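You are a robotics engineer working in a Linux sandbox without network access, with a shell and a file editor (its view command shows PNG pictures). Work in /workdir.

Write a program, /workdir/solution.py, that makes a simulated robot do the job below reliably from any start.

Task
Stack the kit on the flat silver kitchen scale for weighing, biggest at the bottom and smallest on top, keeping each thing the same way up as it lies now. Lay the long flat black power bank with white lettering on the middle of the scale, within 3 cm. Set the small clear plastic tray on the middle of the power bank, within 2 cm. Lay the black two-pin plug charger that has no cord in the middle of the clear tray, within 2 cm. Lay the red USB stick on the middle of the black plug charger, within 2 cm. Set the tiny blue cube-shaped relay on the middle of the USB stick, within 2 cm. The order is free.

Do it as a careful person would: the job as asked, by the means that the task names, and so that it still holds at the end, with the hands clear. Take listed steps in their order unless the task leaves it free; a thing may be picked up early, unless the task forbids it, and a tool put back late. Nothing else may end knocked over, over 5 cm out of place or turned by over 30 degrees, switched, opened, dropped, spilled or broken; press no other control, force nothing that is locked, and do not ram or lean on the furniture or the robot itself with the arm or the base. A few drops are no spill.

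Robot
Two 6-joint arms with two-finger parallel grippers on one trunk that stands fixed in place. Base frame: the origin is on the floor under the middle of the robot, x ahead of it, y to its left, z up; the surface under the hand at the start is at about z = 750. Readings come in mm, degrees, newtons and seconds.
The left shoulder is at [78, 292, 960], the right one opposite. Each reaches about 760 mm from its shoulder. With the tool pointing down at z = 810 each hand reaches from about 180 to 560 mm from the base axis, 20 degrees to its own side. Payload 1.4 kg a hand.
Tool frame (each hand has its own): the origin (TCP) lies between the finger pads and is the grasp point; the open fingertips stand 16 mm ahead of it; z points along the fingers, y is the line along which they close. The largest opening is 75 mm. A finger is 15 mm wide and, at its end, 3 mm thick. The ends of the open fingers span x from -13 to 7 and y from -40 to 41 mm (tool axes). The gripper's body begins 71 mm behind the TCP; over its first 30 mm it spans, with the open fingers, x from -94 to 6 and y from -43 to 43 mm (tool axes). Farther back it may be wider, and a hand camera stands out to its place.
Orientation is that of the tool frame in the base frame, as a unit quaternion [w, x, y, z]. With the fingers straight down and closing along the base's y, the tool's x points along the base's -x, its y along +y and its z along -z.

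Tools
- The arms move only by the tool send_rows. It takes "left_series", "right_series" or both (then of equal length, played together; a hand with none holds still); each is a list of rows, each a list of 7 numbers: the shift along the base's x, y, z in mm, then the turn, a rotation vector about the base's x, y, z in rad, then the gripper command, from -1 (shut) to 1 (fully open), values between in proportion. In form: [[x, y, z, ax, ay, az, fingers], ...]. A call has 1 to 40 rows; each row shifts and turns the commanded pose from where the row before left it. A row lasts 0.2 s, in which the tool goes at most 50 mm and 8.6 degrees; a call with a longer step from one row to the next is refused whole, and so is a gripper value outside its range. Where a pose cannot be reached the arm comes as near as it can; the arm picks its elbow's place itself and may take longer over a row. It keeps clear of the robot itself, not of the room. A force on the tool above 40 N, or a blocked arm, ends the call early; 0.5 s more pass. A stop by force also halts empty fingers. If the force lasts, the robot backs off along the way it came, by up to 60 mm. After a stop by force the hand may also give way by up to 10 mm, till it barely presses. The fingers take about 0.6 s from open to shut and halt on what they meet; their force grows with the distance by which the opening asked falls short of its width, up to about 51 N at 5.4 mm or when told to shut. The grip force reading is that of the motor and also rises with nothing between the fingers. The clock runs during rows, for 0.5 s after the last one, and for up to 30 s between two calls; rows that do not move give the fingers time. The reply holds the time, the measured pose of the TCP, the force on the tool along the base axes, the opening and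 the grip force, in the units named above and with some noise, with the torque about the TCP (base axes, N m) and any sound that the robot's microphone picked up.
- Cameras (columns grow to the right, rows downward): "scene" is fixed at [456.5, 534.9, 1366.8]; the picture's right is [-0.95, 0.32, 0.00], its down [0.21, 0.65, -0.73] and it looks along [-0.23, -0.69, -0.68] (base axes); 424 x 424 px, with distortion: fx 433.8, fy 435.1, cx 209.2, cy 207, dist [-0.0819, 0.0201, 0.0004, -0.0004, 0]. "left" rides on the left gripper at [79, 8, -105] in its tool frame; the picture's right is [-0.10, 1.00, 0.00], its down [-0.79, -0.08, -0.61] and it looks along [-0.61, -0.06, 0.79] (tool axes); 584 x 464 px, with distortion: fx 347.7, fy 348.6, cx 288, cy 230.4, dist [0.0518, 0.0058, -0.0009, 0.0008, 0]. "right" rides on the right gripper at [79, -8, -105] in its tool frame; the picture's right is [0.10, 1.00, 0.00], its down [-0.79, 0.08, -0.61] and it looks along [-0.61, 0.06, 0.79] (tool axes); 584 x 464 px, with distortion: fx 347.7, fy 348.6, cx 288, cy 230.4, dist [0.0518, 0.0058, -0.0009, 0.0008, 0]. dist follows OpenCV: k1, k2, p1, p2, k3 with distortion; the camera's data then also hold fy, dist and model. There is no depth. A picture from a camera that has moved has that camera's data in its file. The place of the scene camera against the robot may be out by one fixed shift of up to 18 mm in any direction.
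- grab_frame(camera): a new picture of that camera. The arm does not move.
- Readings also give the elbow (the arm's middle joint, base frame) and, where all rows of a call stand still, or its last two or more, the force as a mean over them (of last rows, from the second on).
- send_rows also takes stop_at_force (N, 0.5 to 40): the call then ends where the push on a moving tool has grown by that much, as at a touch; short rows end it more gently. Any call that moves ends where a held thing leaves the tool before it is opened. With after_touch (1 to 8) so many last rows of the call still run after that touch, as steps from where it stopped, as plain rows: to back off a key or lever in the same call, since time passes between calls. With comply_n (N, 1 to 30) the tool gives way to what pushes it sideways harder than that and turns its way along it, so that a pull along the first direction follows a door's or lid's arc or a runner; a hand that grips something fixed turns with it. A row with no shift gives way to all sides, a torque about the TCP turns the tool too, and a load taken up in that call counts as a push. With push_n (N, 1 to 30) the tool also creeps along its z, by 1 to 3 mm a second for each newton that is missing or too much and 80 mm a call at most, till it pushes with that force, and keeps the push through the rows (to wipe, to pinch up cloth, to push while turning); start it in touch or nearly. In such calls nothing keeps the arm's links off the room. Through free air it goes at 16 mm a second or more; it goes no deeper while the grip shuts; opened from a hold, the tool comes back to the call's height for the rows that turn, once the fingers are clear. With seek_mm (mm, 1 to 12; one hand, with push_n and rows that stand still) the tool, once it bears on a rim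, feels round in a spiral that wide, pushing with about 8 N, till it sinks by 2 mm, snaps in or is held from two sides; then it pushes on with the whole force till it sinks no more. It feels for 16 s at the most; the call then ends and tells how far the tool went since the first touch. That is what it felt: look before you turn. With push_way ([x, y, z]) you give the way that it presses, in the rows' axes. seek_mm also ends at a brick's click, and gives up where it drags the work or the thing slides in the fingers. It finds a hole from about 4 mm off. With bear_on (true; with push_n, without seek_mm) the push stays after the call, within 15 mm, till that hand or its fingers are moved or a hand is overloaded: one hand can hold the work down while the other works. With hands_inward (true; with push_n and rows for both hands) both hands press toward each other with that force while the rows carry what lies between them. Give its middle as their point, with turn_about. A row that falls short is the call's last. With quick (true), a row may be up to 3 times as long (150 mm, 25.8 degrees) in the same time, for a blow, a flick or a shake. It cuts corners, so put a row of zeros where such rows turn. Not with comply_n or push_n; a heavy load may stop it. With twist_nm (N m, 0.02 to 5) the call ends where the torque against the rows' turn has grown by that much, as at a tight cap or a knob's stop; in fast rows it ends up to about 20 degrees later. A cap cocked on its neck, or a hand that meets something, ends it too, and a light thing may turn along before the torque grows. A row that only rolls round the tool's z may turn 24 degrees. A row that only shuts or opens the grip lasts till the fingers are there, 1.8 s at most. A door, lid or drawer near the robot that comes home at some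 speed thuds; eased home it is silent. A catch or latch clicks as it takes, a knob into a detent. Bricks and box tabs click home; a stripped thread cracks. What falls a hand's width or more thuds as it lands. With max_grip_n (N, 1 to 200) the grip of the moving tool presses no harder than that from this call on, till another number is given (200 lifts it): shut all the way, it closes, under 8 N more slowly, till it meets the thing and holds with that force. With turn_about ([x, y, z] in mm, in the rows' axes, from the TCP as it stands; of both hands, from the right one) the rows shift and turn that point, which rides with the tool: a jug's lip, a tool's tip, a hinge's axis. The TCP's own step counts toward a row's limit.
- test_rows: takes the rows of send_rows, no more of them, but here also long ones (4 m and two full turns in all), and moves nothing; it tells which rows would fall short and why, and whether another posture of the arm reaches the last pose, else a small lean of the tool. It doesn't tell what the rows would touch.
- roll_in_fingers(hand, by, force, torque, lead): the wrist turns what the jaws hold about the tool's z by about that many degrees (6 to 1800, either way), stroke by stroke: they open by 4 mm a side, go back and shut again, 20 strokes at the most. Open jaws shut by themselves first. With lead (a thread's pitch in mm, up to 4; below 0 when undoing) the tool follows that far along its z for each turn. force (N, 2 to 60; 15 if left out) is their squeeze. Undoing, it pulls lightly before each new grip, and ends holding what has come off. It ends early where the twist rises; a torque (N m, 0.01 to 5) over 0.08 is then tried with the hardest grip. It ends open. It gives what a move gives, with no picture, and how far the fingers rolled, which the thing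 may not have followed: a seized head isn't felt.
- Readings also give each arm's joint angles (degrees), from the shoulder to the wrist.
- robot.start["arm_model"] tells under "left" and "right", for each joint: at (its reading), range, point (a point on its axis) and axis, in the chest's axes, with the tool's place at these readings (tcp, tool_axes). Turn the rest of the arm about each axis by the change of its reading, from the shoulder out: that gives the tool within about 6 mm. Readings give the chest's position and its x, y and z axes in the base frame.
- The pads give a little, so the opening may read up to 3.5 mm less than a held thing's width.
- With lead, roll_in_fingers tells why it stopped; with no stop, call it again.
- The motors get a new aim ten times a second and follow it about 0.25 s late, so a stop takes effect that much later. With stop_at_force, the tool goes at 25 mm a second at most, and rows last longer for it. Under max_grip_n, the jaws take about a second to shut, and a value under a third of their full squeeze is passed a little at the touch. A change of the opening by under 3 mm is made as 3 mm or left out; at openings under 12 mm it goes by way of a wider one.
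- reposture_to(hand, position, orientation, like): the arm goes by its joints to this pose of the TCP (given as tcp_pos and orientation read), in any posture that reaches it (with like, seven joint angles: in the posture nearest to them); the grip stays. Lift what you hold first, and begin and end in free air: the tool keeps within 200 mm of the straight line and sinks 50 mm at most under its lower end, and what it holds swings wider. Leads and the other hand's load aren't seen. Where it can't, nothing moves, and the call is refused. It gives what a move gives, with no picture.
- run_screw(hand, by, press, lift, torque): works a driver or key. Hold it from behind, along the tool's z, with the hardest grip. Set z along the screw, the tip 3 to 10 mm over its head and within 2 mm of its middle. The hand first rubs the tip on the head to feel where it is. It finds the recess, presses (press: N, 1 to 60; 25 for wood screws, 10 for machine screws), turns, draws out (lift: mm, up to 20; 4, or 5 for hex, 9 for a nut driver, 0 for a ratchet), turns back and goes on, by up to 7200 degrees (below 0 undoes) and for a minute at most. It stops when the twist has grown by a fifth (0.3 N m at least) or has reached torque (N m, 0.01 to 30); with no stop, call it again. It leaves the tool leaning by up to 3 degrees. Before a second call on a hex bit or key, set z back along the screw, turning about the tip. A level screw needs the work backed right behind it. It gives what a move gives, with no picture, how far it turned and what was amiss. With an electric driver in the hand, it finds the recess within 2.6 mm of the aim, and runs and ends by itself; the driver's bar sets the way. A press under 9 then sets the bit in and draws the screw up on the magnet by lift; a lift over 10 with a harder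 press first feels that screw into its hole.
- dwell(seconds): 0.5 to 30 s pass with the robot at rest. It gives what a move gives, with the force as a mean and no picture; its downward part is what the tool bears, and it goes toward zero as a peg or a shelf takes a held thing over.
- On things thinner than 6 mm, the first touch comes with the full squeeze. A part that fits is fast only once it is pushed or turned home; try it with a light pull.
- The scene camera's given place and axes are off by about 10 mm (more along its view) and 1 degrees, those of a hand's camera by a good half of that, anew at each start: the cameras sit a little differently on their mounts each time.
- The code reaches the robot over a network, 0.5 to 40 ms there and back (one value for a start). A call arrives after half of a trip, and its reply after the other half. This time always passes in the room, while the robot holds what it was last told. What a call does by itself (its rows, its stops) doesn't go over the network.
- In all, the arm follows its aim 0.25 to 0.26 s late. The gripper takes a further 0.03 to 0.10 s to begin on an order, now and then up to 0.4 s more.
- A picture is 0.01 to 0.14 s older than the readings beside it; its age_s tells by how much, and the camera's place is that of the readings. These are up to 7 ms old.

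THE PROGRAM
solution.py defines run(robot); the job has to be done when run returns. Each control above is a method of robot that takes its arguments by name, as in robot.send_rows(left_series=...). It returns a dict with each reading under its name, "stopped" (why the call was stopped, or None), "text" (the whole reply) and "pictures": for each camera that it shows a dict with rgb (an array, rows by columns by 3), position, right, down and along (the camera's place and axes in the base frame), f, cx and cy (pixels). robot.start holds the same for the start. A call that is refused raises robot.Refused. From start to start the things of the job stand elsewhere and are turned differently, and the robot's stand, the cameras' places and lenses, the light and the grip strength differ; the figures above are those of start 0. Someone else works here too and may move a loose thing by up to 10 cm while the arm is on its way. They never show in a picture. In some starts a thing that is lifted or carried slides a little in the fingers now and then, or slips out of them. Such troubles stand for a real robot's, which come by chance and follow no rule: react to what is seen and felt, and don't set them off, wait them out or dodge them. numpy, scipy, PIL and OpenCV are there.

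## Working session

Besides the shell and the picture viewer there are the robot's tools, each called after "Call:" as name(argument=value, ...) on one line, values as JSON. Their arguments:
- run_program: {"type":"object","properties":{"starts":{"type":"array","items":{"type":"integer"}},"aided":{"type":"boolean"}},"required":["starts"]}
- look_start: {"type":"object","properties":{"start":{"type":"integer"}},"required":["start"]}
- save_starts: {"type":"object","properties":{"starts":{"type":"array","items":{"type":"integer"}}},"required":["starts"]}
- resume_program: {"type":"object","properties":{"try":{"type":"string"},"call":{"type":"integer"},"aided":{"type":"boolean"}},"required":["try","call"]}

Start 0 reads:
time: 0.0
left_tcp_pos: [282.3, 180.4, 1006.9]
left_orientation: [0.004, 0.001, 1.0, 0.002]
left_force: [0.3, -0.1, 0.0]
left_wrist_torque: [0.01, -0.02, 0.02]
left_grip_width: 75.0
left_finger_force: 0.1
left_joint angles: [24.4, 4.3, 0.0, 94.0, 81.5, 90.4, 24.3]
left_elbow: [96.0, 284.1, 1222.8]
right_tcp_pos: [286.9, -422.6, 974.9]
right_orientation: [-0.004, 0.002, 1.0, -0.005]
right_force: [1.4, 1.1, 0.9]
right_wrist_torque: [0.02, 0.02, 0.01]
right_grip_width: 75.0
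right_finger_force: 0.1
right_joint angles: [-24.0, 5.6, 0.0, 100.0, 74.5, 90.7, -23.8]
right_elbow: [101.9, -319.1, 1223.1]
chest position: [-0.0, 0.1, 960.0]
chest axes: [[1.0, -0.0002, 0.0], [0.0002, 1.0, 0.0], [0.0, 0.0, 1.0]]
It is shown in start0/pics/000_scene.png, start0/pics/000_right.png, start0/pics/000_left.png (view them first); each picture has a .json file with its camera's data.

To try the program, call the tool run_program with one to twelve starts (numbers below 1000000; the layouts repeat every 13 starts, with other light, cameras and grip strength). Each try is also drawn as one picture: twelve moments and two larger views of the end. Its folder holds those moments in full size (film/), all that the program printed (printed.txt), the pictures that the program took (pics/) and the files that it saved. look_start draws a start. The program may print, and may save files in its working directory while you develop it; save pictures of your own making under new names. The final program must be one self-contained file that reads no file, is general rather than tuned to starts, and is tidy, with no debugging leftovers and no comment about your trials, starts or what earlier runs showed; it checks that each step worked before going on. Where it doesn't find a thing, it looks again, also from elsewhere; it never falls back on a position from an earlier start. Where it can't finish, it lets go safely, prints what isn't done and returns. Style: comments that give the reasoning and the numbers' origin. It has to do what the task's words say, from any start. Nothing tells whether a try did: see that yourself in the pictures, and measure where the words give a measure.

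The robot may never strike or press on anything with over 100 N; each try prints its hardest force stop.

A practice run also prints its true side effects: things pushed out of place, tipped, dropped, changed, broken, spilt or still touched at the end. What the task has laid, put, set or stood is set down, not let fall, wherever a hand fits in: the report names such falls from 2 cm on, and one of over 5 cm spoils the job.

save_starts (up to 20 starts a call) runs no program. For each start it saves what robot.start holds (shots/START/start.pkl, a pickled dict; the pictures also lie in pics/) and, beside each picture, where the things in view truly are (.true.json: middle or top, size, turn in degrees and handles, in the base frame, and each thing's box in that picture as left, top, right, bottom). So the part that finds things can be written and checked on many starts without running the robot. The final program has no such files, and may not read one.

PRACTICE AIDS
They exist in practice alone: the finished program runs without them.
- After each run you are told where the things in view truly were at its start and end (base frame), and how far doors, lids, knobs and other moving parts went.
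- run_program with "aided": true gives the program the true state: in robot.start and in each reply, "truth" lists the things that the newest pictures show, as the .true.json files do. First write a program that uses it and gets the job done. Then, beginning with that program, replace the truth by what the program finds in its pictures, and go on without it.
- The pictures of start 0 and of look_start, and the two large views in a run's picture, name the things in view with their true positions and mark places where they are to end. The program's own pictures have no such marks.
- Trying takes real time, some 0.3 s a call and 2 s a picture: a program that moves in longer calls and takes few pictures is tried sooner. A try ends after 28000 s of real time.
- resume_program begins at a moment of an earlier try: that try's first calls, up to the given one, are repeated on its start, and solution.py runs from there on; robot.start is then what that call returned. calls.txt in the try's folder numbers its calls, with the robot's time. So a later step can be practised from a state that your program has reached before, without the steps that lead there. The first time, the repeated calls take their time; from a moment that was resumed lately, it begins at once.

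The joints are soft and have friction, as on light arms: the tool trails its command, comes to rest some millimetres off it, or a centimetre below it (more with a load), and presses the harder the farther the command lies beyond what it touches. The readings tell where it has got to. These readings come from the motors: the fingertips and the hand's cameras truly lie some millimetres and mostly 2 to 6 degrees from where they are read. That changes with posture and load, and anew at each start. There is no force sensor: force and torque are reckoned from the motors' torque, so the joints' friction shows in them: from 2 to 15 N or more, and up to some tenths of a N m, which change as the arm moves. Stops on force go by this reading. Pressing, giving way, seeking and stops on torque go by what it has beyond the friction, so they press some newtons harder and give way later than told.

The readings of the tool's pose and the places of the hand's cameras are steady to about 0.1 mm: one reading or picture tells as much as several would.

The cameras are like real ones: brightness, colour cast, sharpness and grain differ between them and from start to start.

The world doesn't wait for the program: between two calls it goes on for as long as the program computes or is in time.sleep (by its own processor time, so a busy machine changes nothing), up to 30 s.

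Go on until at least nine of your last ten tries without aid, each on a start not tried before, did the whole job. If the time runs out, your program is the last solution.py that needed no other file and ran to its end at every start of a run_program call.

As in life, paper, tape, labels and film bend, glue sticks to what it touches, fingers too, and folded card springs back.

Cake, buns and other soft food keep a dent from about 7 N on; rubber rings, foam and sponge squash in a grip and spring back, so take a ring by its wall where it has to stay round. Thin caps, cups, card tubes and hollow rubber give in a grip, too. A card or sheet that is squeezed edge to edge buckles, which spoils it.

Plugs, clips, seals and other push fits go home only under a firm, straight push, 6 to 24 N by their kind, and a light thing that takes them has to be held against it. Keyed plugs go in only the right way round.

```bash
cd /workdir; ls -laR . | head -50; cat start0/pics/*.json; nproc; free -g; python3 -c "import sys, numpy, scipy, cv2, PIL; print(sys.version, numpy.__version__, scipy.__version__, cv2.__version__, PIL.__version__)"; pip list 2>/dev/null
```

```text
.:
total 16
drwxr-xr-x  4 agent agent 4096 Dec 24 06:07 .
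drwxr-xr-x 22 root  root  4096 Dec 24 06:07 ..
drwxr-xr-x  2 agent agent 4096 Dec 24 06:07 pics
drwxr-xr-x  3 agent agent 4096 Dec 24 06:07 start0

./pics:
total 8
drwxr-xr-x 2 agent agent 4096 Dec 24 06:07 .
drwxr-xr-x 4 agent agent 4096 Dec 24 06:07 ..

./start0:
total 12
drwxr-xr-x 3 agent agent 4096 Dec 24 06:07 .
drwxr-xr-x 4 agent agent 4096 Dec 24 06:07 ..
drwxr-xr-x 2 agent agent 4096 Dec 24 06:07 pics

./start0/pics:
total 992
drwxr-xr-x 2 agent agent   4096 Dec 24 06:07 .
drwxr-xr-x 3 agent agent   4096 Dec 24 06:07 ..
-rw-r--r-- 1 agent agent    272 Jan  1  1970 000_left.json
-rw-r--r-- 1 agent agent 334386 Jan  1  1970 000_left.png
-rw-r--r-- 1 agent agent    276 Jan  1  1970 000_right.json
-rw-r--r-- 1 agent agent 359936 Jan  1  1970 000_right.png
-rw-r--r-- 1 agent agent    273 Jan  1  1970 000_scene.json
-rw-r--r-- 1 agent agent 294914 Jan  1  1970 000_scene.png
{"position": [202.9, 187.1, 1110.9], "right": [0.0994, 0.995, 0.0029], "down": [0.7827, -0.08, 0.6172], "along": [0.6144, -0.0591, -0.7868], "f": 347.7, "cx": 288.0, "cy": 230.4, "fy": 348.6, "dist": [0.0518, 0.0058, -0.0009, 0.0008, 0], "model": "radial", "age_s": 0.035}{"position": [207.2, -428.5, 1080.0], "right": [-0.0944, 0.9955, -0.0109], "down": [0.7917, 0.0817, 0.6054], "along": [0.6036, 0.0484, -0.7958], "f": 347.7, "cx": 288.0, "cy": 230.4, "fy": 348.6, "dist": [0.0518, 0.0058, -0.0009, 0.0008, 0], "model": "radial", "age_s": 0.051}{"position": [456.5, 534.9, 1366.8], "right": [-0.9489, 0.3155, 0.0], "down": [0.2148, 0.6463, -0.7322], "along": [-0.231, -0.6949, -0.681], "f": 433.8, "cx": 209.2, "cy": 207.0, "fy": 435.1, "dist": [-0.0819, 0.0201, 0.0004, -0.0004, 0], "model": "radial", "age_s": 0.068}2
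               total        used        free      shared  buff/cache   available
Mem:               3           0           3           0           0           3
Swap:              0           0           0
3.13.15 (main, Aug  5 2026, 12:25:43) [GCC 15.3.0] 2.3.5 1.16.1 4.12.0 12.3.0
```

View /workdir/start0/pics/000_scene.png

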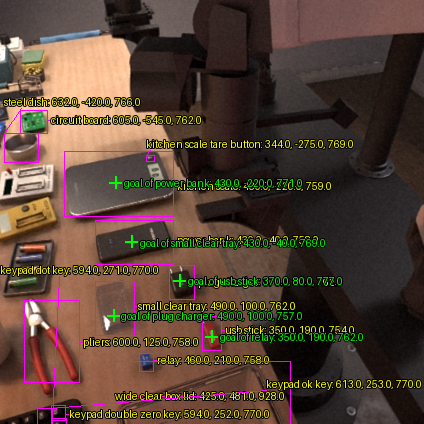

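View /workdir/start0/pics/000_left.png

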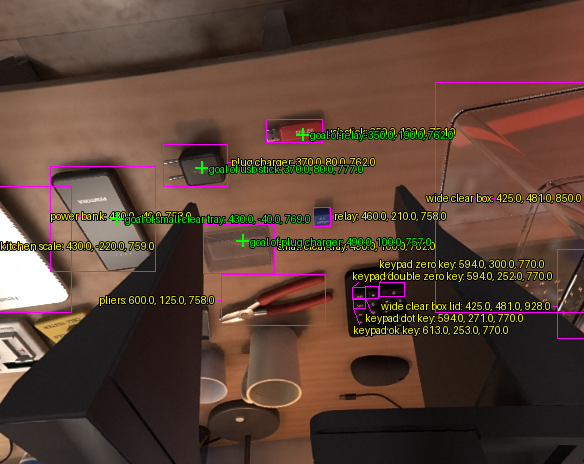

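View /workdir/start0/pics/000_right.png

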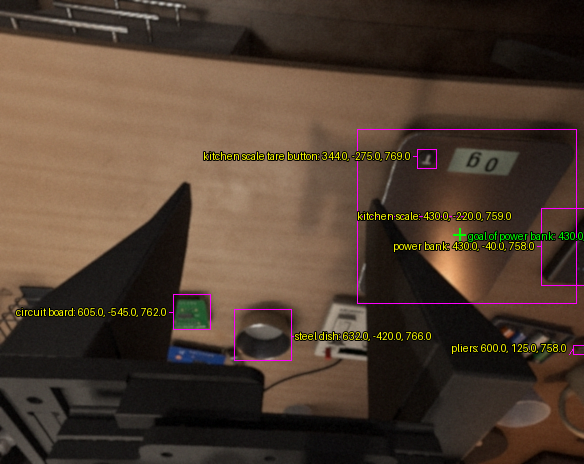

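Call:
save_starts(starts=[0,1,2,3,4,5,6,7,8,9,10,11,12,13,14,15,16,17,18,19])

```text
shots/0: start.pkl, pics/000_scene.true.json, pics/000_right.true.json, pics/000_left.true.json
shots/1: start.pkl, pics/000_scene.true.json, pics/000_right.true.json, pics/000_left.true.json
shots/2: start.pkl, pics/000_scene.true.json, pics/000_right.true.json, pics/000_left.true.json
shots/3: start.pkl, pics/000_scene.true.json, pics/000_right.true.json, pics/000_left.true.json
shots/4: start.pkl, pics/000_scene.true.json, pics/000_right.true.json, pics/000_left.true.json
shots/5: start.pkl, pics/000_scene.true.json, pics/000_right.true.json, pics/000_left.true.json
shots/6: start.pkl, pics/000_scene.true.json, pics/000_right.true.json, pics/000_left.true.json
shots/7: start.pkl, pics/000_scene.true.json, pics/000_right.true.json, pics/000_left.true.json
shots/8: start.pkl, pics/000_scene.true.json, pics/000_right.true.json, pics/000_left.true.json
shots/9: start.pkl, pics/000_scene.true.json, pics/000_right.true.json, pics/000_left.true.json
shots/10: start.pkl, pics/000_scene.true.json, pics/000_right.true.json, pics/000_left.true.json
shots/11: start.pkl, pics/000_scene.true.json, pics/000_right.true.json, pics/000_left.true.json
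shots/12: start.pkl, pics/000_scene.true.json, pics/000_right.true.json, pics/000_left.true.json
shots/13: start.pkl, pics/000_scene.true.json, pics/000_right.true.json, pics/000_left.true.json
shots/14: start.pkl, pics/000_scene.true.json, pics/000_right.true.json, pics/000_left.true.json
shots/15: start.pkl, pics/000_scene.true.json, pics/000_right.true.json, pics/000_left.true.json
shots/16: start.pkl, pics/000_scene.true.json, pics/000_right.true.json, pics/000_left.true.json
shots/17: start.pkl, pics/000_scene.true.json, pics/000_right.true.json, pics/000_left.true.json
shots/18: start.pkl, pics/000_scene.true.json, pics/000_right.true.json, pics/000_left.true.json
shots/19: start.pkl, pics/000_scene.true.json, pics/000_right.true.json, pics/000_left.true.json
```

```bash
cd /workdir; ls -R shots/0; cat shots/0/pics/000_scene.true.json; echo; python3 -c "
import pickle
d=pickle.load(open('shots/0/start.pkl','rb'))
for k,v in d.items():
    if k=='pictures':
        for c,p in v.items(): print(c,{kk:(vv if kk!='rgb' else (vv.shape,vv.dtype)) for kk,vv in p.items()})
    else: print(k,repr(v))
"
```

```text
shots/0:
pics
start.pkl

shots/0/pics:
000_left.json
000_left.png
000_left.true.json
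000_right.json
000_right.png
000_right.true.json
000_scene.json
000_scene.png
000_scene.true.json
{"time_s": 0.0, "things": [{"name": "power bank", "centre": [430.0, -40.0, 758.0], "size": [68.0, 140.0, 16.0], "yaw": -90.0, "tilt": 0, "foot_top_z": [750.0, 766.0], "box": [95, 220, 173, 264]}, {"name": "kitchen scale", "centre": [430.0, -220.0, 759.0], "size": [170.0, 220.0, 18.0], "yaw": -90.0, "tilt": 0, "foot_top_z": [750.0, 768.0], "box": [64, 151, 173, 216]}, {"name": "small clear tray", "centre": [490.0, 100.0, 762.0], "size": [85.0, 50.0, 24.0], "yaw": -90.0, "tilt": 0, "foot_top_z": [750.0, 774.0], "box": [95, 281, 134, 335]}, {"name": "plug charger", "centre": [370.0, 80.0, 762.0], "size": [62.0, 36.0, 24.0], "yaw": -90.0, "tilt": 0, "foot_top_z": [750.0, 774.0], "box": [169, 265, 194, 299]}, {"name": "usb stick", "centre": [350.0, 190.0, 754.0], "size": [58.0, 18.0, 9.0], "yaw": -90.0, "tilt": 0, "foot_top_z": [750.0, 759.0], "box": [202, 316, 221, 350]}, {"name": "relay", "centre": [460.0, 210.0, 758.0], "size": [19.0, 16.0, 16.0], "yaw": -90.0, "tilt": 0, "foot_top_z": [750.0, 765.0], "box": [139, 353, 153, 371]}, {"name": "kitchen scale tare button", "centre": [344.0, -275.0, 769.0], "handles": [[344.0, -275.0, 771.0]], "moves": "slides", "axis": [0.0, 0.0, -1.0], "now": -0.0, "shut_open": [0.0, 2.0], "box": [146, 155, 154, 161]}, {"name": "wide clear box lid", "centre": [425.0, 481.0, 928.0], "size": [262.0, 150.0, 69.0], "yaw": -89.0, "tilt": 0, "foot_top_z": [893.0, 962.0], "box": [115, 361, 290, 428]}, {"name": "wide clear box", "centre": [425.0, 481.0, 850.0], "size": [262.0, 150.0, 200.0], "yaw": -89.0, "tilt": 0, "foot_top_z": [750.0, 950.0]}, {"name": "keypad double zero key", "centre": [594.0, 252.0, 770.0], "moves": "slides", "axis": [0.0, 0.0, -1.0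], "now": -0.0, "shut_open": [0.0, 3.0], "box": [51, 405, 65, 420]}, {"name": "pliers", "centre": [600.0, 125.0, 758.0], "size": [173.0, 40.0, 16.0], "yaw": -76.0, "tilt": 1, "foot_top_z": [748.0, 767.0], "handles": [[597.0, 166.0, 757.0]], "box": [24, 300, 79, 382]}, {"name": "keypad dot key", "centre": [594.0, 271.0, 770.0], "moves": "slides", "axis": [0.0, 0.0, -1.0], "now": -0.0, "shut_open": [0.0, 3.0], "box": [52, 418, 66, 427]}, {"name": "circuit board", "centre": [605.0, -545.0, 762.0], "size": [90.0, 60.0, 24.0], "yaw": -86.0, "tilt": 0, "foot_top_z": [750.0, 774.0], "box": [20, 110, 47, 133]}, {"name": "steel dish", "centre": [632.0, -420.0, 766.0], "size": [80.0, 78.0, 33.0], "yaw": -90.0, "tilt": 0, "foot_top_z": [750.0, 783.0], "box": [4, 133, 38, 162]}, {"name": "keypad zero key", "centre": [594.0, 300.0, 770.0], "moves": "slides", "axis": [0.0, 0.0, -1.0], "now": -0.0, "shut_open": [0.0, 3.0]}, {"name": "keypad ok key", "centre": [613.0, 253.0, 770.0], "moves": "slides", "axis": [0.0, 0.0, -1.0], "now": -0.0, "shut_open": [0.0, 3.0], "box": [37, 408, 51, 425]}]}
stopped None
text 'time: 0.0\nleft_tcp_pos: [282.3, 180.4, 1006.9]\nleft_orientation: [0.004, 0.001, 1.0, 0.002]\nleft_force: [0.3, -0.1, 0.0]\nleft_wrist_torque: [0.01, -0.02, 0.02]\nleft_grip_width: 75.0\nleft_finger_force: 0.1\nleft_joint angles: [24.4, 4.3, 0.0, 94.0, 81.5, 90.4, 24.3]\nleft_elbow: [96.0, 284.1, 1222.8]\nright_tcp_pos: [286.9, -422.6, 974.9]\nright_orientation: [-0.004, 0.002, 1.0, -0.005]\nright_force: [1.4, 1.1, 0.9]\nright_wrist_torque: [0.02, 0.02, 0.01]\nright_grip_width: 75.0\nright_finger_force: 0.1\nright_joint angles: [-24.0, 5.6, 0.0, 100.0, 74.5, 90.7, -23.8]\nright_elbow: [101.9, -319.1, 1223.1]\nchest position: [-0.0, 0.1, 960.0]\nchest axes: [[1.0, -0.0002, 0.0],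 [0.0002, 1.0, 0.0], [0.0, 0.0, 1.0]]'
time 0.0
left_tcp_pos [282.3, 180.4, 1006.9]
left_orientation [0.004, 0.001, 1.0, 0.002]
left_force [0.3, -0.1, 0.0]
left_wrist_torque [0.01, -0.02, 0.02]
left_grip_width 75.0
left_finger_force 0.1
left_joint angles [24.4, 4.3, 0.0, 94.0, 81.5, 90.4, 24.3]
left_elbow [96.0, 284.1, 1222.8]
right_tcp_pos [286.9, -422.6, 974.9]
right_orientation [-0.004, 0.002, 1.0, -0.005]
right_force [1.4, 1.1, 0.9]
right_wrist_torque [0.02, 0.02, 0.01]
right_grip_width 75.0
right_finger_force 0.1
right_joint angles [-24.0, 5.6, 0.0, 100.0, 74.5, 90.7, -23.8]
right_elbow [101.9, -319.1, 1223.1]
chest position [-0.0, 0.1, 960.0]
chest axes [[1.0, -0.0002, 0.0], [0.0002, 1.0, 0.0], [0.0, 0.0, 1.0]]
scene {'position': array([ 456.5,  534.9, 1366.8]), 'right': array([-0.9489,  0.3155,  0.    ]), 'down': array([ 0.2148,  0.6463, -0.7322]), 'along': array([-0.231 , -0.6949, -0.681 ]), 'f': 433.8, 'cx': 209.2, 'cy': 207.0, 'fy': 435.1, 'dist': array([-0.0819,  0.0201,  0.0004, -0.0004,  0.    ]), 'model': 'radial', 'age_s': 0.068, 'rgb': ((424, 424, 3), dtype('uint8'))}
right {'position': array([ 207.2, -428.5, 1080. ]), 'right': array([-0.0944,  0.9955, -0.0109]), 'down': array([0.7917, 0.0817, 0.6054]), 'along': array([ 0.6036,  0.0484, -0.7958]), 'f': 347.7, 'cx': 288.0, 'cy': 230.4, 'fy': 348.6, 'dist': array([ 0.0518,  0.0058, -0.0009,  0.0008,  0.    ]), 'model': 'radial', 'age_s': 0.051, 'rgb': ((464, 584, 3), dtype('uint8'))}
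left {'position': array([ 202.9,  187.1, 1110.9]), 'right': array([0.0994, 0.995 , 0.0029]), 'down': array([ 0.7827, -0.08  ,  0.6172]), 'along': array([ 0.6144, -0.0591, -0.7868]), 'f': 347.7, 'cx': 288.0, 'cy': 230.4, 'fy': 348.6, 'dist': array([ 0.0518,  0.0058, -0.0009,  0.0008,  0.    ]), 'model': 'radial', 'age_s': 0.035, 'rgb': ((464, 584, 3), dtype('uint8'))}
arm_model {'left': {'at': [24.41, 4.25, 0.0, 93.96, 81.5, 90.39, 24.3], 'range': [[-148.0, 173.0], [-88.0, 118.0], [0.0, 0.0], [2.0, 175.0], [-88.0, 88.0], [2.0, 178.0], [-118.0, 118.0]], 'point': [[60.0, 300.0, -40.9], [78.2, 291.7, 0.0], [78.2, 291.7, 0.0], [96.0, 283.6, 263.3], [324.7, 179.9, 287.7], [361.0, 163.4, 213.9], [325.3, 179.9, 178.4]], 'axis': [[0.0, 0.0, -1.0], [0.4132, 0.9106, 0.0], [0.0, 0.0, 0.0], [0.4132, 0.9106, 0.0], [0.4132, 0.9106, 0.0], [0.9106, -0.4132, 0.0051], [-0.0074, -0.0041, 1.0]], 'slides': [False, False, False, False, False, False, False], 'tcp': [282.3, 180.5, 47.0], 'tool_axes': [[-1.0, 0.0019, -0.0074], [0.0019, 1.0, 0.0041], [0.0074, 0.0041, -1.0]]}, 'right': {'at': [-23.99, 5.61, 0.0, 99.96, 74.55, 90.67, -23.82], 'range': [[-148.0, 173.0], [-88.0, 118.0], [0.0, 0.0], [2.0, 175.0], [-88.0, 88.0], [2.0, 178.0], [-118.0, 118.0]], 'point': [[60.0, -300.0, -40.9], [78.3, -308.1, 0.0], [78.3, -308.1, 0.0], [101.9, -318.6, 262.7], [332.2, -421.1, 254.8], [368.1, -437.1, 180.7], [331.8, -421.4, 145.5]], 'axis': [[0.0, 0.0, 1.0], [0.4066, 0.9136, 0.0], [0.0, 0.0, 0.0], [0.4066, 0.9136, 0.0], [0.4066, 0.9136, 0.0], [-0.9136, 0.4066, 0.002], [-0.0066, -0.0098, -0.9999]], 'slides': [False, False, False, False, False, False, False], 'tcp': [287.0, -422.6, 14.8], 'tool_axes': [[-1.0, 0.0031, 0.0066], [0.003, 0.9999, -0.0098], [-0.0066, -0.0098, -0.9999]]}}
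```

```bash
cd /workdir; mkdir -p dev view; cat > dev/overview.py <<'E'
import pickle, json, numpy as np, cv2, sys
names=['kitchen scale','power bank','small clear tray','plug charger','usb stick','relay']
for s in range(20):
    d=pickle.load(open(f'shots/{s}/start.pkl','rb'))
    T={}
    for c in ['scene','left','right']:
        for t in json.load(open(f'shots/{s}/pics/000_{c}.true.json'))['things']:
            T.setdefault(t['name'],t).setdefault('cams',[])
            if 'box' in t: T[t['name']]['cams'].append(c[0])
    print('start',s,'L',d['left_tcp_pos'],'R',d['right_tcp_pos'],'chest',d['chest position'],'scene',d['scene']['position'],d['scene']['along'])
    for n in names:
        t=T.get(n)
        print('   ',n,t and (t['centre'],t['size'],t['yaw'],t['tilt'],t['foot_top_z'],''.join(t['cams'])))
    print('    others:',[(n,t['centre'][:2]) for n,t in T.items() if n not in names and 'size' in t])
E
python3 dev/overview.py
cat > dev/montage.py <<'E'
import pickle, numpy as np, cv2, sys
ss=list(map(int,sys.argv[2:]))
rows=[]
for s in ss:
    d=pickle.load(open(f'shots/{s}/start.pkl','rb'))
    a=cv2.resize(d['scene']['rgb'],(464,464))
    r=np.hstack([a,d['left']['rgb'][::-1,::-1],d['right']['rgb'][::-1,::-1]]).copy()
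    cv2.putText(r,str(s),(5,25),0,0.9,(255,255,0),2)
    rows.append(r)
cv2.imwrite(sys.argv[1],np.vstack(rows)[:,:,::-1])
E
python3 dev/montage.py view/m0.png 0 1 2; python3 dev/montage.py view/m1.png 3 4 5;python3 dev/montage.py view/m2.png 6 7 8;python3 dev/montage.py view/m3.png 9 10 11;python3 dev/montage.py view/m4.png 12 13 14
```

```text
Traceback (most recent call last):
  File "/workdir/dev/overview.py", line 10, in <module>
    print('start',s,'L',d['left_tcp_pos'],'R',d['right_tcp_pos'],'chest',d['chest position'],'scene',d['scene']['position'],d['scene']['along'])
                                                                                                     ~^^^^^^^^^
KeyError: 'scene'
Traceback (most recent call last):
  File "/workdir/dev/montage.py", line 6, in <module>
    a=cv2.resize(d['scene']['rgb'],(464,464))
                 ~^^^^^^^^^
KeyError: 'scene'
Traceback (most recent call last):
  File "/workdir/dev/montage.py", line 6, in <module>
    a=cv2.resize(d['scene']['rgb'],(464,464))
                 ~^^^^^^^^^
KeyError: 'scene'
Traceback (most recent call last):
  File "/workdir/dev/montage.py", line 6, in <module>
    a=cv2.resize(d['scene']['rgb'],(464,464))
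                 ~^^^^^^^^^
KeyError: 'scene'
Traceback (most recent call last):
  File "/workdir/dev/montage.py", line 6, in <module>
    a=cv2.resize(d['scene']['rgb'],(464,464))
                 ~^^^^^^^^^
KeyError: 'scene'
Traceback (most recent call last):
  File "/workdir/dev/montage.py", line 6, in <module>
    a=cv2.resize(d['scene']['rgb'],(464,464))
                 ~^^^^^^^^^
KeyError: 'scene'
```

View /workdir/view/m0.png

```text
The path /workdir/view/m0.png does not exist. Please provide a valid path.
```

```bash
cd /workdir; sed -i "s/d\['scene'\]/d['pictures']['scene']/g; s/d\['left'\]/d['pictures']['left']/g; s/d\['right'\]/d['pictures']['right']/g" dev/overview.py dev/montage.py; python3 dev/overview.py | head -112; python3 dev/montage.py view/m0.png 0 1 2; python3 dev/montage.py view/m1.png 3 4 5;python3 dev/montage.py view/m2.png 6 7 8;python3 dev/montage.py view/m3.png 9 10 11;python3 dev/montage.py view/m4.png 12 13 14
```

```text
start 0 L [282.3, 180.4, 1006.9] R [286.9, -422.6, 974.9] chest [-0.0, 0.1, 960.0] scene [ 456.5  534.9 1366.8] [-0.231  -0.6949 -0.681 ]
    kitchen scale ([430.0, -220.0, 759.0], [170.0, 220.0, 18.0], -90.0, 0, [750.0, 768.0], 'slr')
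    power bank ([430.0, -40.0, 758.0], [68.0, 140.0, 16.0], -90.0, 0, [750.0, 766.0], 'slr')
    small clear tray ([490.0, 100.0, 762.0], [85.0, 50.0, 24.0], -90.0, 0, [750.0, 774.0], 'sl')
    plug charger ([370.0, 80.0, 762.0], [62.0, 36.0, 24.0], -90.0, 0, [750.0, 774.0], 'sl')
    usb stick ([350.0, 190.0, 754.0], [58.0, 18.0, 9.0], -90.0, 0, [750.0, 759.0], 'sl')
    relay ([460.0, 210.0, 758.0], [19.0, 16.0, 16.0], -90.0, 0, [750.0, 765.0], 'sl')
    others: [('wide clear box lid', [425.0, 481.0]), ('wide clear box', [425.0, 481.0]), ('pliers', [600.0, 125.0]), ('circuit board', [605.0, -545.0]), ('steel dish', [632.0, -420.0])]
start 1 L [338.1, 326.7, 963.0] R [312.9, -357.2, 948.3] chest [0.2, -0.2, 960.0] scene [ 760.4  265.1 1490.4] [-0.5803 -0.2771 -0.7658]
    kitchen scale ([380.0, -120.0, 759.0], [170.0, 220.0, 18.0], -90.0, 0, [750.0, 768.0], 'sr')
    power bank ([380.0, 60.0, 758.0], [68.0, 140.0, 16.0], -90.0, 0, [750.0, 766.0], 'sl')
    small clear tray ([440.0, 200.0, 762.0], [85.0, 50.0, 24.0], -90.0, 0, [750.0, 774.0], 'sl')
    plug charger ([320.0, 180.0, 762.0], [62.0, 36.0, 24.0], -90.0, 0, [750.0, 774.0], 'sl')
    usb stick ([300.0, 290.0, 754.0], [58.0, 18.0, 9.0], -90.0, 0, [750.0, 759.0], 'sl')
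    relay ([410.0, 310.0, 758.0], [19.0, 16.0, 16.0], -90.0, 0, [750.0, 765.0], 'sl')
    others: [('wide clear box lid', [375.0, 581.0]), ('wide clear box', [375.0, 581.0]), ('pliers', [550.0, 225.0])]
start 2 L [376.2, 383.2, 931.1] R [389.9, -416.0, 926.7] chest [-0.0, 0.1, 960.2] scene [ 886.4 -554.  1318.7] [-0.5828  0.5767 -0.5725]
    kitchen scale ([447.0, -156.0, 759.0], [170.0, 220.0, 18.0], -41.0, 0, [750.0, 768.0], 'sr')
    power bank ([529.0, 56.0, 758.0], [68.0, 140.0, 16.0], -90.0, 0, [750.0, 766.0], 'sl')
    small clear tray ([488.0, 214.0, 762.0], [85.0, 50.0, 24.0], -90.0, 0, [750.0, 774.0], 'sl')
    plug charger ([371.0, 106.0, 762.0], [62.0, 36.0, 24.0], -90.0, 0, [750.0, 774.0], 'sl')
    usb stick ([403.0, 270.0, 754.0], [58.0, 18.0, 9.0], -90.0, 0, [750.0, 759.0], 'sl')
    relay ([427.0, 424.0, 758.0], [19.0, 16.0, 16.0], -88.0, 0, [750.0, 765.0], 'sl')
    others: [('wide clear box lid', [475.0, 581.0]), ('wide clear box', [475.0, 581.0]), ('circuit board', [655.0, -445.0])]
start 3 L [329.0, 217.8, 930.2] R [264.2, -61.5, 988.5] chest [0.1, -0.1, 959.9] scene [ 939.3 -339.5 1334.5] [-0.673   0.3909 -0.6279]
    kitchen scale ([480.0, -170.0, 759.0], [170.0, 220.0, 18.0], -90.0, 0, [750.0, 768.0], 'slr')
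    power bank ([480.0, 10.0, 758.0], [68.0, 140.0, 16.0], -90.0, 0, [750.0, 766.0], 'slr')
    small clear tray ([540.0, 150.0, 762.0], [85.0, 50.0, 24.0], -90.0, 0, [750.0, 774.0], 'sl')
    plug charger ([420.0, 130.0, 762.0], [62.0, 36.0, 24.0], -90.0, 0, [750.0, 774.0], 'slr')
    usb stick ([400.0, 240.0, 754.0], [58.0, 18.0, 9.0], -90.0, 0, [750.0, 759.0], 'slr')
    relay ([510.0, 260.0, 758.0], [19.0, 16.0, 16.0], -90.0, 0, [750.0, 765.0], 'slr')
    others: [('wide clear box lid', [475.0, 531.0]), ('pliers', [650.0, 175.0]), ('wide clear box', [475.0, 531.0])]
start 4 L [390.8, 301.3, 931.0] R [295.4, -412.8, 993.8] chest [0.0, 0.2, 960.0] scene [ 855.8   -9.5 1558.1] [-0.6358  0.0112 -0.7717]
    kitchen scale ([398.0, -256.0, 759.0], [170.0, 220.0, 18.0], 97.0, 0, [750.0, 768.0], 'sr')
    power bank ([407.0, -112.0, 758.0], [68.0, 140.0, 16.0], -90.0, 0, [750.0, 766.0], 'sr')
    small clear tray ([441.0, 145.0, 762.0], [85.0, 50.0, 24.0], -90.0, 0, [750.0, 774.0], 'sl')
    plug charger ([300.0, 112.0, 762.0], [62.0, 36.0, 24.0], -90.0, 0, [750.0, 774.0], 's')
    usb stick ([420.0, 314.0, 754.0], [58.0, 18.0, 9.0], -90.0, 0, [750.0, 759.0], 'sl')
    relay ([432.0, 367.0, 758.0], [19.0, 16.0, 16.0], -159.0, 0, [750.0, 765.0], 'sl')
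    others: [('wide clear box lid', [425.0, 531.0]), ('wide clear box', [425.0, 531.0])]
start 5 L [370.6, 284.8, 954.1] R [383.4, -434.3, 930.2] chest [-0.0, 0.0, 960.0] scene [ 885.5  -86.4 1569.3] [-0.5844  0.1039 -0.8048]
    kitchen scale ([445.0, -193.0, 759.0], [170.0, 220.0, 18.0], 126.0, 0, [750.0, 768.0], 'sr')
    power bank ([420.0, 21.0, 758.0], [68.0, 140.0, 16.0], -90.0, 0, [750.0, 766.0], 'sl')
    small clear tray ([563.0, 93.0, 762.0], [85.0, 50.0, 24.0], -90.0, 0, [750.0, 774.0], 'sl')
    plug charger ([437.0, 204.0, 762.0], [62.0, 36.0, 24.0], -90.0, 0, [750.0, 774.0], 'sl')
    usb stick ([352.0, 234.0, 754.0], [58.0, 18.0, 9.0], -90.0, 0, [750.0, 759.0], 'sl')
    relay ([540.0, 286.0, 758.0], [19.0, 16.0, 16.0], 152.0, 0, [750.0, 765.0], 'sl')
    others: [('wide clear box lid', [475.0, 531.0]), ('wide clear box', [475.0, 531.0]), ('circuit board', [655.0, -495.0]), ('steel dish', [682.0, -370.0])]
start 6 L [317.6, 303.4, 969.7] R [272.1, -23.4, 931.6] chest [-0.0, -0.0, 960.0] scene [ 681.1 -588.9 1385.9] [-0.3702  0.6446 -0.6689]
    kitchen scale ([451.0, -206.0, 759.0], [170.0, 220.0, 18.0], 7.0, 0, [750.0, 768.0], 'sr')
    power bank ([517.0, 69.0, 758.0], [68.0, 140.0, 16.0], -90.0, 0, [750.0, 766.0], 'slr')
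    small clear tray ([557.0, 197.0, 762.0], [85.0, 50.0, 24.0], -90.0, 0, [750.0, 774.0], 'sl')
    plug charger ([396.0, 90.0, 762.0], [62.0, 36.0, 24.0], -90.0, 0, [750.0, 774.0], 'slr')
    usb stick ([454.0, 345.0, 754.0], [58.0, 18.0, 9.0], -90.0, 0, [750.0, 759.0], 'sl')
    relay ([629.0, 247.0, 758.0], [19.0, 16.0, 16.0], 58.0, 0, [750.0, 765.0], 'sl')
    others: [('wide clear box lid', [525.0, 531.0]), ('wide clear box', [525.0, 531.0])]
start 7 L [259.9, 331.0, 1012.1] R [395.8, -398.0, 930.7] chest [-0.0, 0.1, 959.9] scene [ 926.8 -352.8 1915. ] [-0.4476  0.3081 -0.8395]
    kitchen scale ([414.0, -127.0, 759.0], [170.0, 220.0, 18.0], 108.0, 0, [750.0, 768.0], 'slr')
    power bank ([379.0, 63.0, 758.0], [68.0, 140.0, 16.0], -90.0, 0, [750.0, 766.0], 'sl')
    small clear tray ([477.0, 183.0, 762.0], [85.0, 50.0, 24.0], -90.0, 0, [750.0, 774.0], 'sl')
    plug charger ([355.0, 175.0, 762.0], [62.0, 36.0, 24.0], -90.0, 0, [750.0, 774.0], 'sl')
    usb stick ([304.0, 256.0, 754.0], [58.0, 18.0, 9.0], -90.0, 0, [750.0, 759.0], 'sl')
    relay ([514.0, 378.0, 758.0], [19.0, 16.0, 16.0], 24.0, 0, [750.0, 765.0], 'sl')
    others: [('circuit board', [605.0, -445.0]), ('steel dish', [632.0, -320.0]), ('wide clear box lid', [425.0, 581.0]), ('cell charger', [625.0, -185.0]), ('wide clear box', [425.0, 581.0]), ('solder reel', [685.0, -525.0]), ('solder reel stand', [710.0, -525.0]), ('iron rest', [659.0, -620.0])]
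start 8 L [327.7, 221.7, 928.8] R [266.0, -65.8, 983.9] chest [-0.2, 0.1, 960.0] scene [ 849.9 -396.4 1315.5] [-0.683   0.4082 -0.6058]
    kitchen scale ([380.0, -220.0, 759.0], [170.0, 220.0, 18.0], -90.0, 0, [750.0, 768.0], 'sr')
    power bank ([380.0, -40.0, 758.0], [68.0, 140.0, 16.0], -90.0, 0, [750.0, 766.0], 'slr')
    small clear tray ([440.0, 100.0, 762.0], [85.0, 50.0, 24.0], -90.0, 0, [750.0, 774.0], 'slr')
    plug charger ([320.0, 80.0, 762.0], [62.0, 36.0, 24.0], -90.0, 0, [750.0, 774.0], 'slr')
    usb stick ([300.0, 190.0, 754.0], [58.0, 18.0, 9.0], -90.0, 0, [750.0, 759.0], 'slr')
    relay ([410.0, 210.0, 758.0], [19.0, 16.0, 16.0], -90.0, 0, [750.0, 765.0], 'slr')
    others: [('wide clear box lid', [375.0, 481.0]), ('wide clear box', [375.0, 481.0]), ('pliers', [550.0, 125.0])]
start 9 L [309.4, 242.3, 983.7] R [288.1, -423.6, 977.5] chest [-0.0, 0.0, 960.1] scene [ 748.9  213.2 1494.5] [-0.5183 -0.3235 -0.7917]
    kitchen scale ([430.0, -220.0, 759.0], [170.0, 220.0, 18.0], -90.0, 0, [750.0, 768.0], 'slr')
    power bank ([430.0, -40.0, 758.0], [68.0, 140.0, 16.0], -90.0, 0, [750.0, 766.0], 'slr')
    small clear tray ([490.0, 100.0, 762.0], [85.0, 50.0, 24.0], -90.0, 0, [750.0, 774.0], 'sl')
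    plug charger ([370.0, 80.0, 762.0], [62.0, 36.0, 24.0], -90.0, 0, [750.0, 774.0], 'sl')
    usb stick ([350.0, 190.0, 754.0], [58.0, 18.0, 9.0], -90.0, 0, [750.0, 759.0], 'sl')
    relay ([460.0, 210.0, 758.0], [19.0, 16.0, 16.0], -90.0, 0, [750.0, 765.0], 'sl')
    others: [('wide clear box lid', [425.0, 481.0]), ('wide clear box', [425.0, 481.0])]
start 10 L [355.9, 293.1, 930.0] R [303.9, -385.5, 951.8] chest [-0.1, 0.1, 960.0] scene [ 893.3 -426.7 1305.7] [-0.6946  0.4172 -0.5861]
    kitchen scale ([424.0, -223.0, 759.0], [170.0, 220.0, 18.0], 95.0, 0, [750.0, 768.0], 'sr')
    power bank ([370.0, 25.0, 758.0], [68.0, 140.0, 16.0], -90.0, 0, [750.0, 766.0], 'sl')
    small clear tray ([512.0, 192.0, 762.0], [85.0, 50.0, 24.0], -90.0, 0, [750.0, 774.0], 'sl')
    plug charger ([320.0, 239.0, 762.0], [62.0, 36.0, 24.0], -90.0, 0, [750.0, 774.0], 'sl')
    usb stick ([293.0, 163.0, 754.0], [58.0, 18.0, 9.0], -90.0, 0, [750.0, 759.0], 'sl')
    relay ([426.0, 247.0, 758.0], [19.0, 16.0, 16.0], -33.0, 0, [750.0, 765.0], 'sl')
    others: [('wide clear box lid', [425.0, 581.0]), ('pliers', [600.0, 225.0]), ('wide clear box', [424.0, 581.0])]
start 11 L [314.7, 237.2, 980.6] R [384.3, -427.4, 928.5] chest [0.1, -0.1, 960.1] scene [ 822.4  286.8 1452. ] [-0.626  -0.3548 -0.6945]
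    kitchen scale ([379.0, -262.0, 759.0], [170.0, 220.0, 18.0], 173.0, 0, [750.0, 768.0], 'sr')
    power bank ([468.0, -4.0, 758.0], [68.0, 140.0, 16.0], -90.0, 0, [750.0, 766.0], 'sl')
    small clear tray ([465.0, 191.0, 762.0], [85.0, 50.0, 24.0], -90.0, 0, [750.0, 774.0], 'sl')
    plug charger ([403.0, 101.0, 762.0], [62.0, 36.0, 24.0], -90.0, 0, [750.0, 774.0], 'sl')
    usb stick ([293.0, 299.0, 754.0], [58.0, 18.0, 9.0], -90.0, 0, [750.0, 759.0], 'sl')
    relay ([373.0, 303.0, 758.0], [19.0, 16.0, 16.0], -65.0, 0, [750.0, 765.0], 'sl')
    others: [('circuit board', [605.0, -495.0]), ('steel dish', [632.0, -370.0]), ('wide clear box lid', [425.0, 531.0]), ('cell charger', [625.0, -235.0]), ('wide clear box', [425.0, 531.0]), ('pliers', [600.0, 175.0])]
start 12 L [270.2, 29.4, 933.0] R [307.6, -246.6, 994.3] chest [0.2, -0.0, 959.9] scene [ 626.  -856.8 1395.3] [-0.3295  0.6592 -0.6759]
    kitchen scale ([406.0, -465.0, 759.0], [170.0, 220.0, 18.0], 8.0, 0, [750.0, 768.0], 'slr')
    power bank ([411.0, -225.0, 758.0], [68.0, 140.0, 16.0], -90.0, 0, [750.0, 766.0], 'slr')
    small clear tray ([428.0, 8.0, 762.0], [85.0, 50.0, 24.0], -90.0, 0, [750.0, 774.0], 'slr')
    plug charger ([299.0, -115.0, 762.0], [62.0, 36.0, 24.0], -90.0, 0, [750.0, 774.0], 'slr')
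    usb stick ([324.0, -39.0, 754.0], [58.0, 18.0, 9.0], -90.0, 0, [750.0, 759.0], 'slr')
    relay ([470.0, 166.0, 758.0], [19.0, 16.0, 16.0], -6.0, 0, [750.0, 765.0], 's')
    others: [('pliers', [600.0, 25.0]), ('rechargeable cell', [617.0, -177.0]), ('cell tester', [632.0, -268.0]), ('wide clear box lid', [425.0, 381.0])]
start 13 L [289.4, 168.9, 981.2] R [286.9, -422.7, 952.1] chest [0.0, 0.0, 959.9] scene [ 693.9  401.4 1399.6] [-0.471  -0.5308 -0.7046]
    kitchen scale ([430.0, -220.0, 759.0], [170.0, 220.0, 18.0], -90.0, 0, [750.0, 768.0], 'slr')
    power bank ([430.0, -40.0, 758.0], [68.0, 140.0, 16.0], -90.0, 0, [750.0, 766.0], 'slr')
    small clear tray ([490.0, 100.0, 762.0], [85.0, 50.0, 24.0], -90.0, 0, [750.0, 774.0], 'sl')
    plug charger ([370.0, 80.0, 762.0], [62.0, 36.0, 24.0], -90.0, 0, [750.0, 774.0], 'sl')
    usb stick ([350.0, 190.0, 754.0], [58.0, 18.0, 9.0], -90.0, 0, [750.0, 759.0], 'sl')
    relay ([460.0, 210.0, 758.0], [19.0, 16.0, 16.0], -90.0, 0, [750.0, 765.0], 'sl')
    others: [('wide clear box lid', [425.0, 481.0]), ('wide clear box', [425.0, 481.0]), ('pliers', [600.0, 125.0]), ('circuit board', [605.0, -545.0]), ('steel dish', [632.0, -420.0])]
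```

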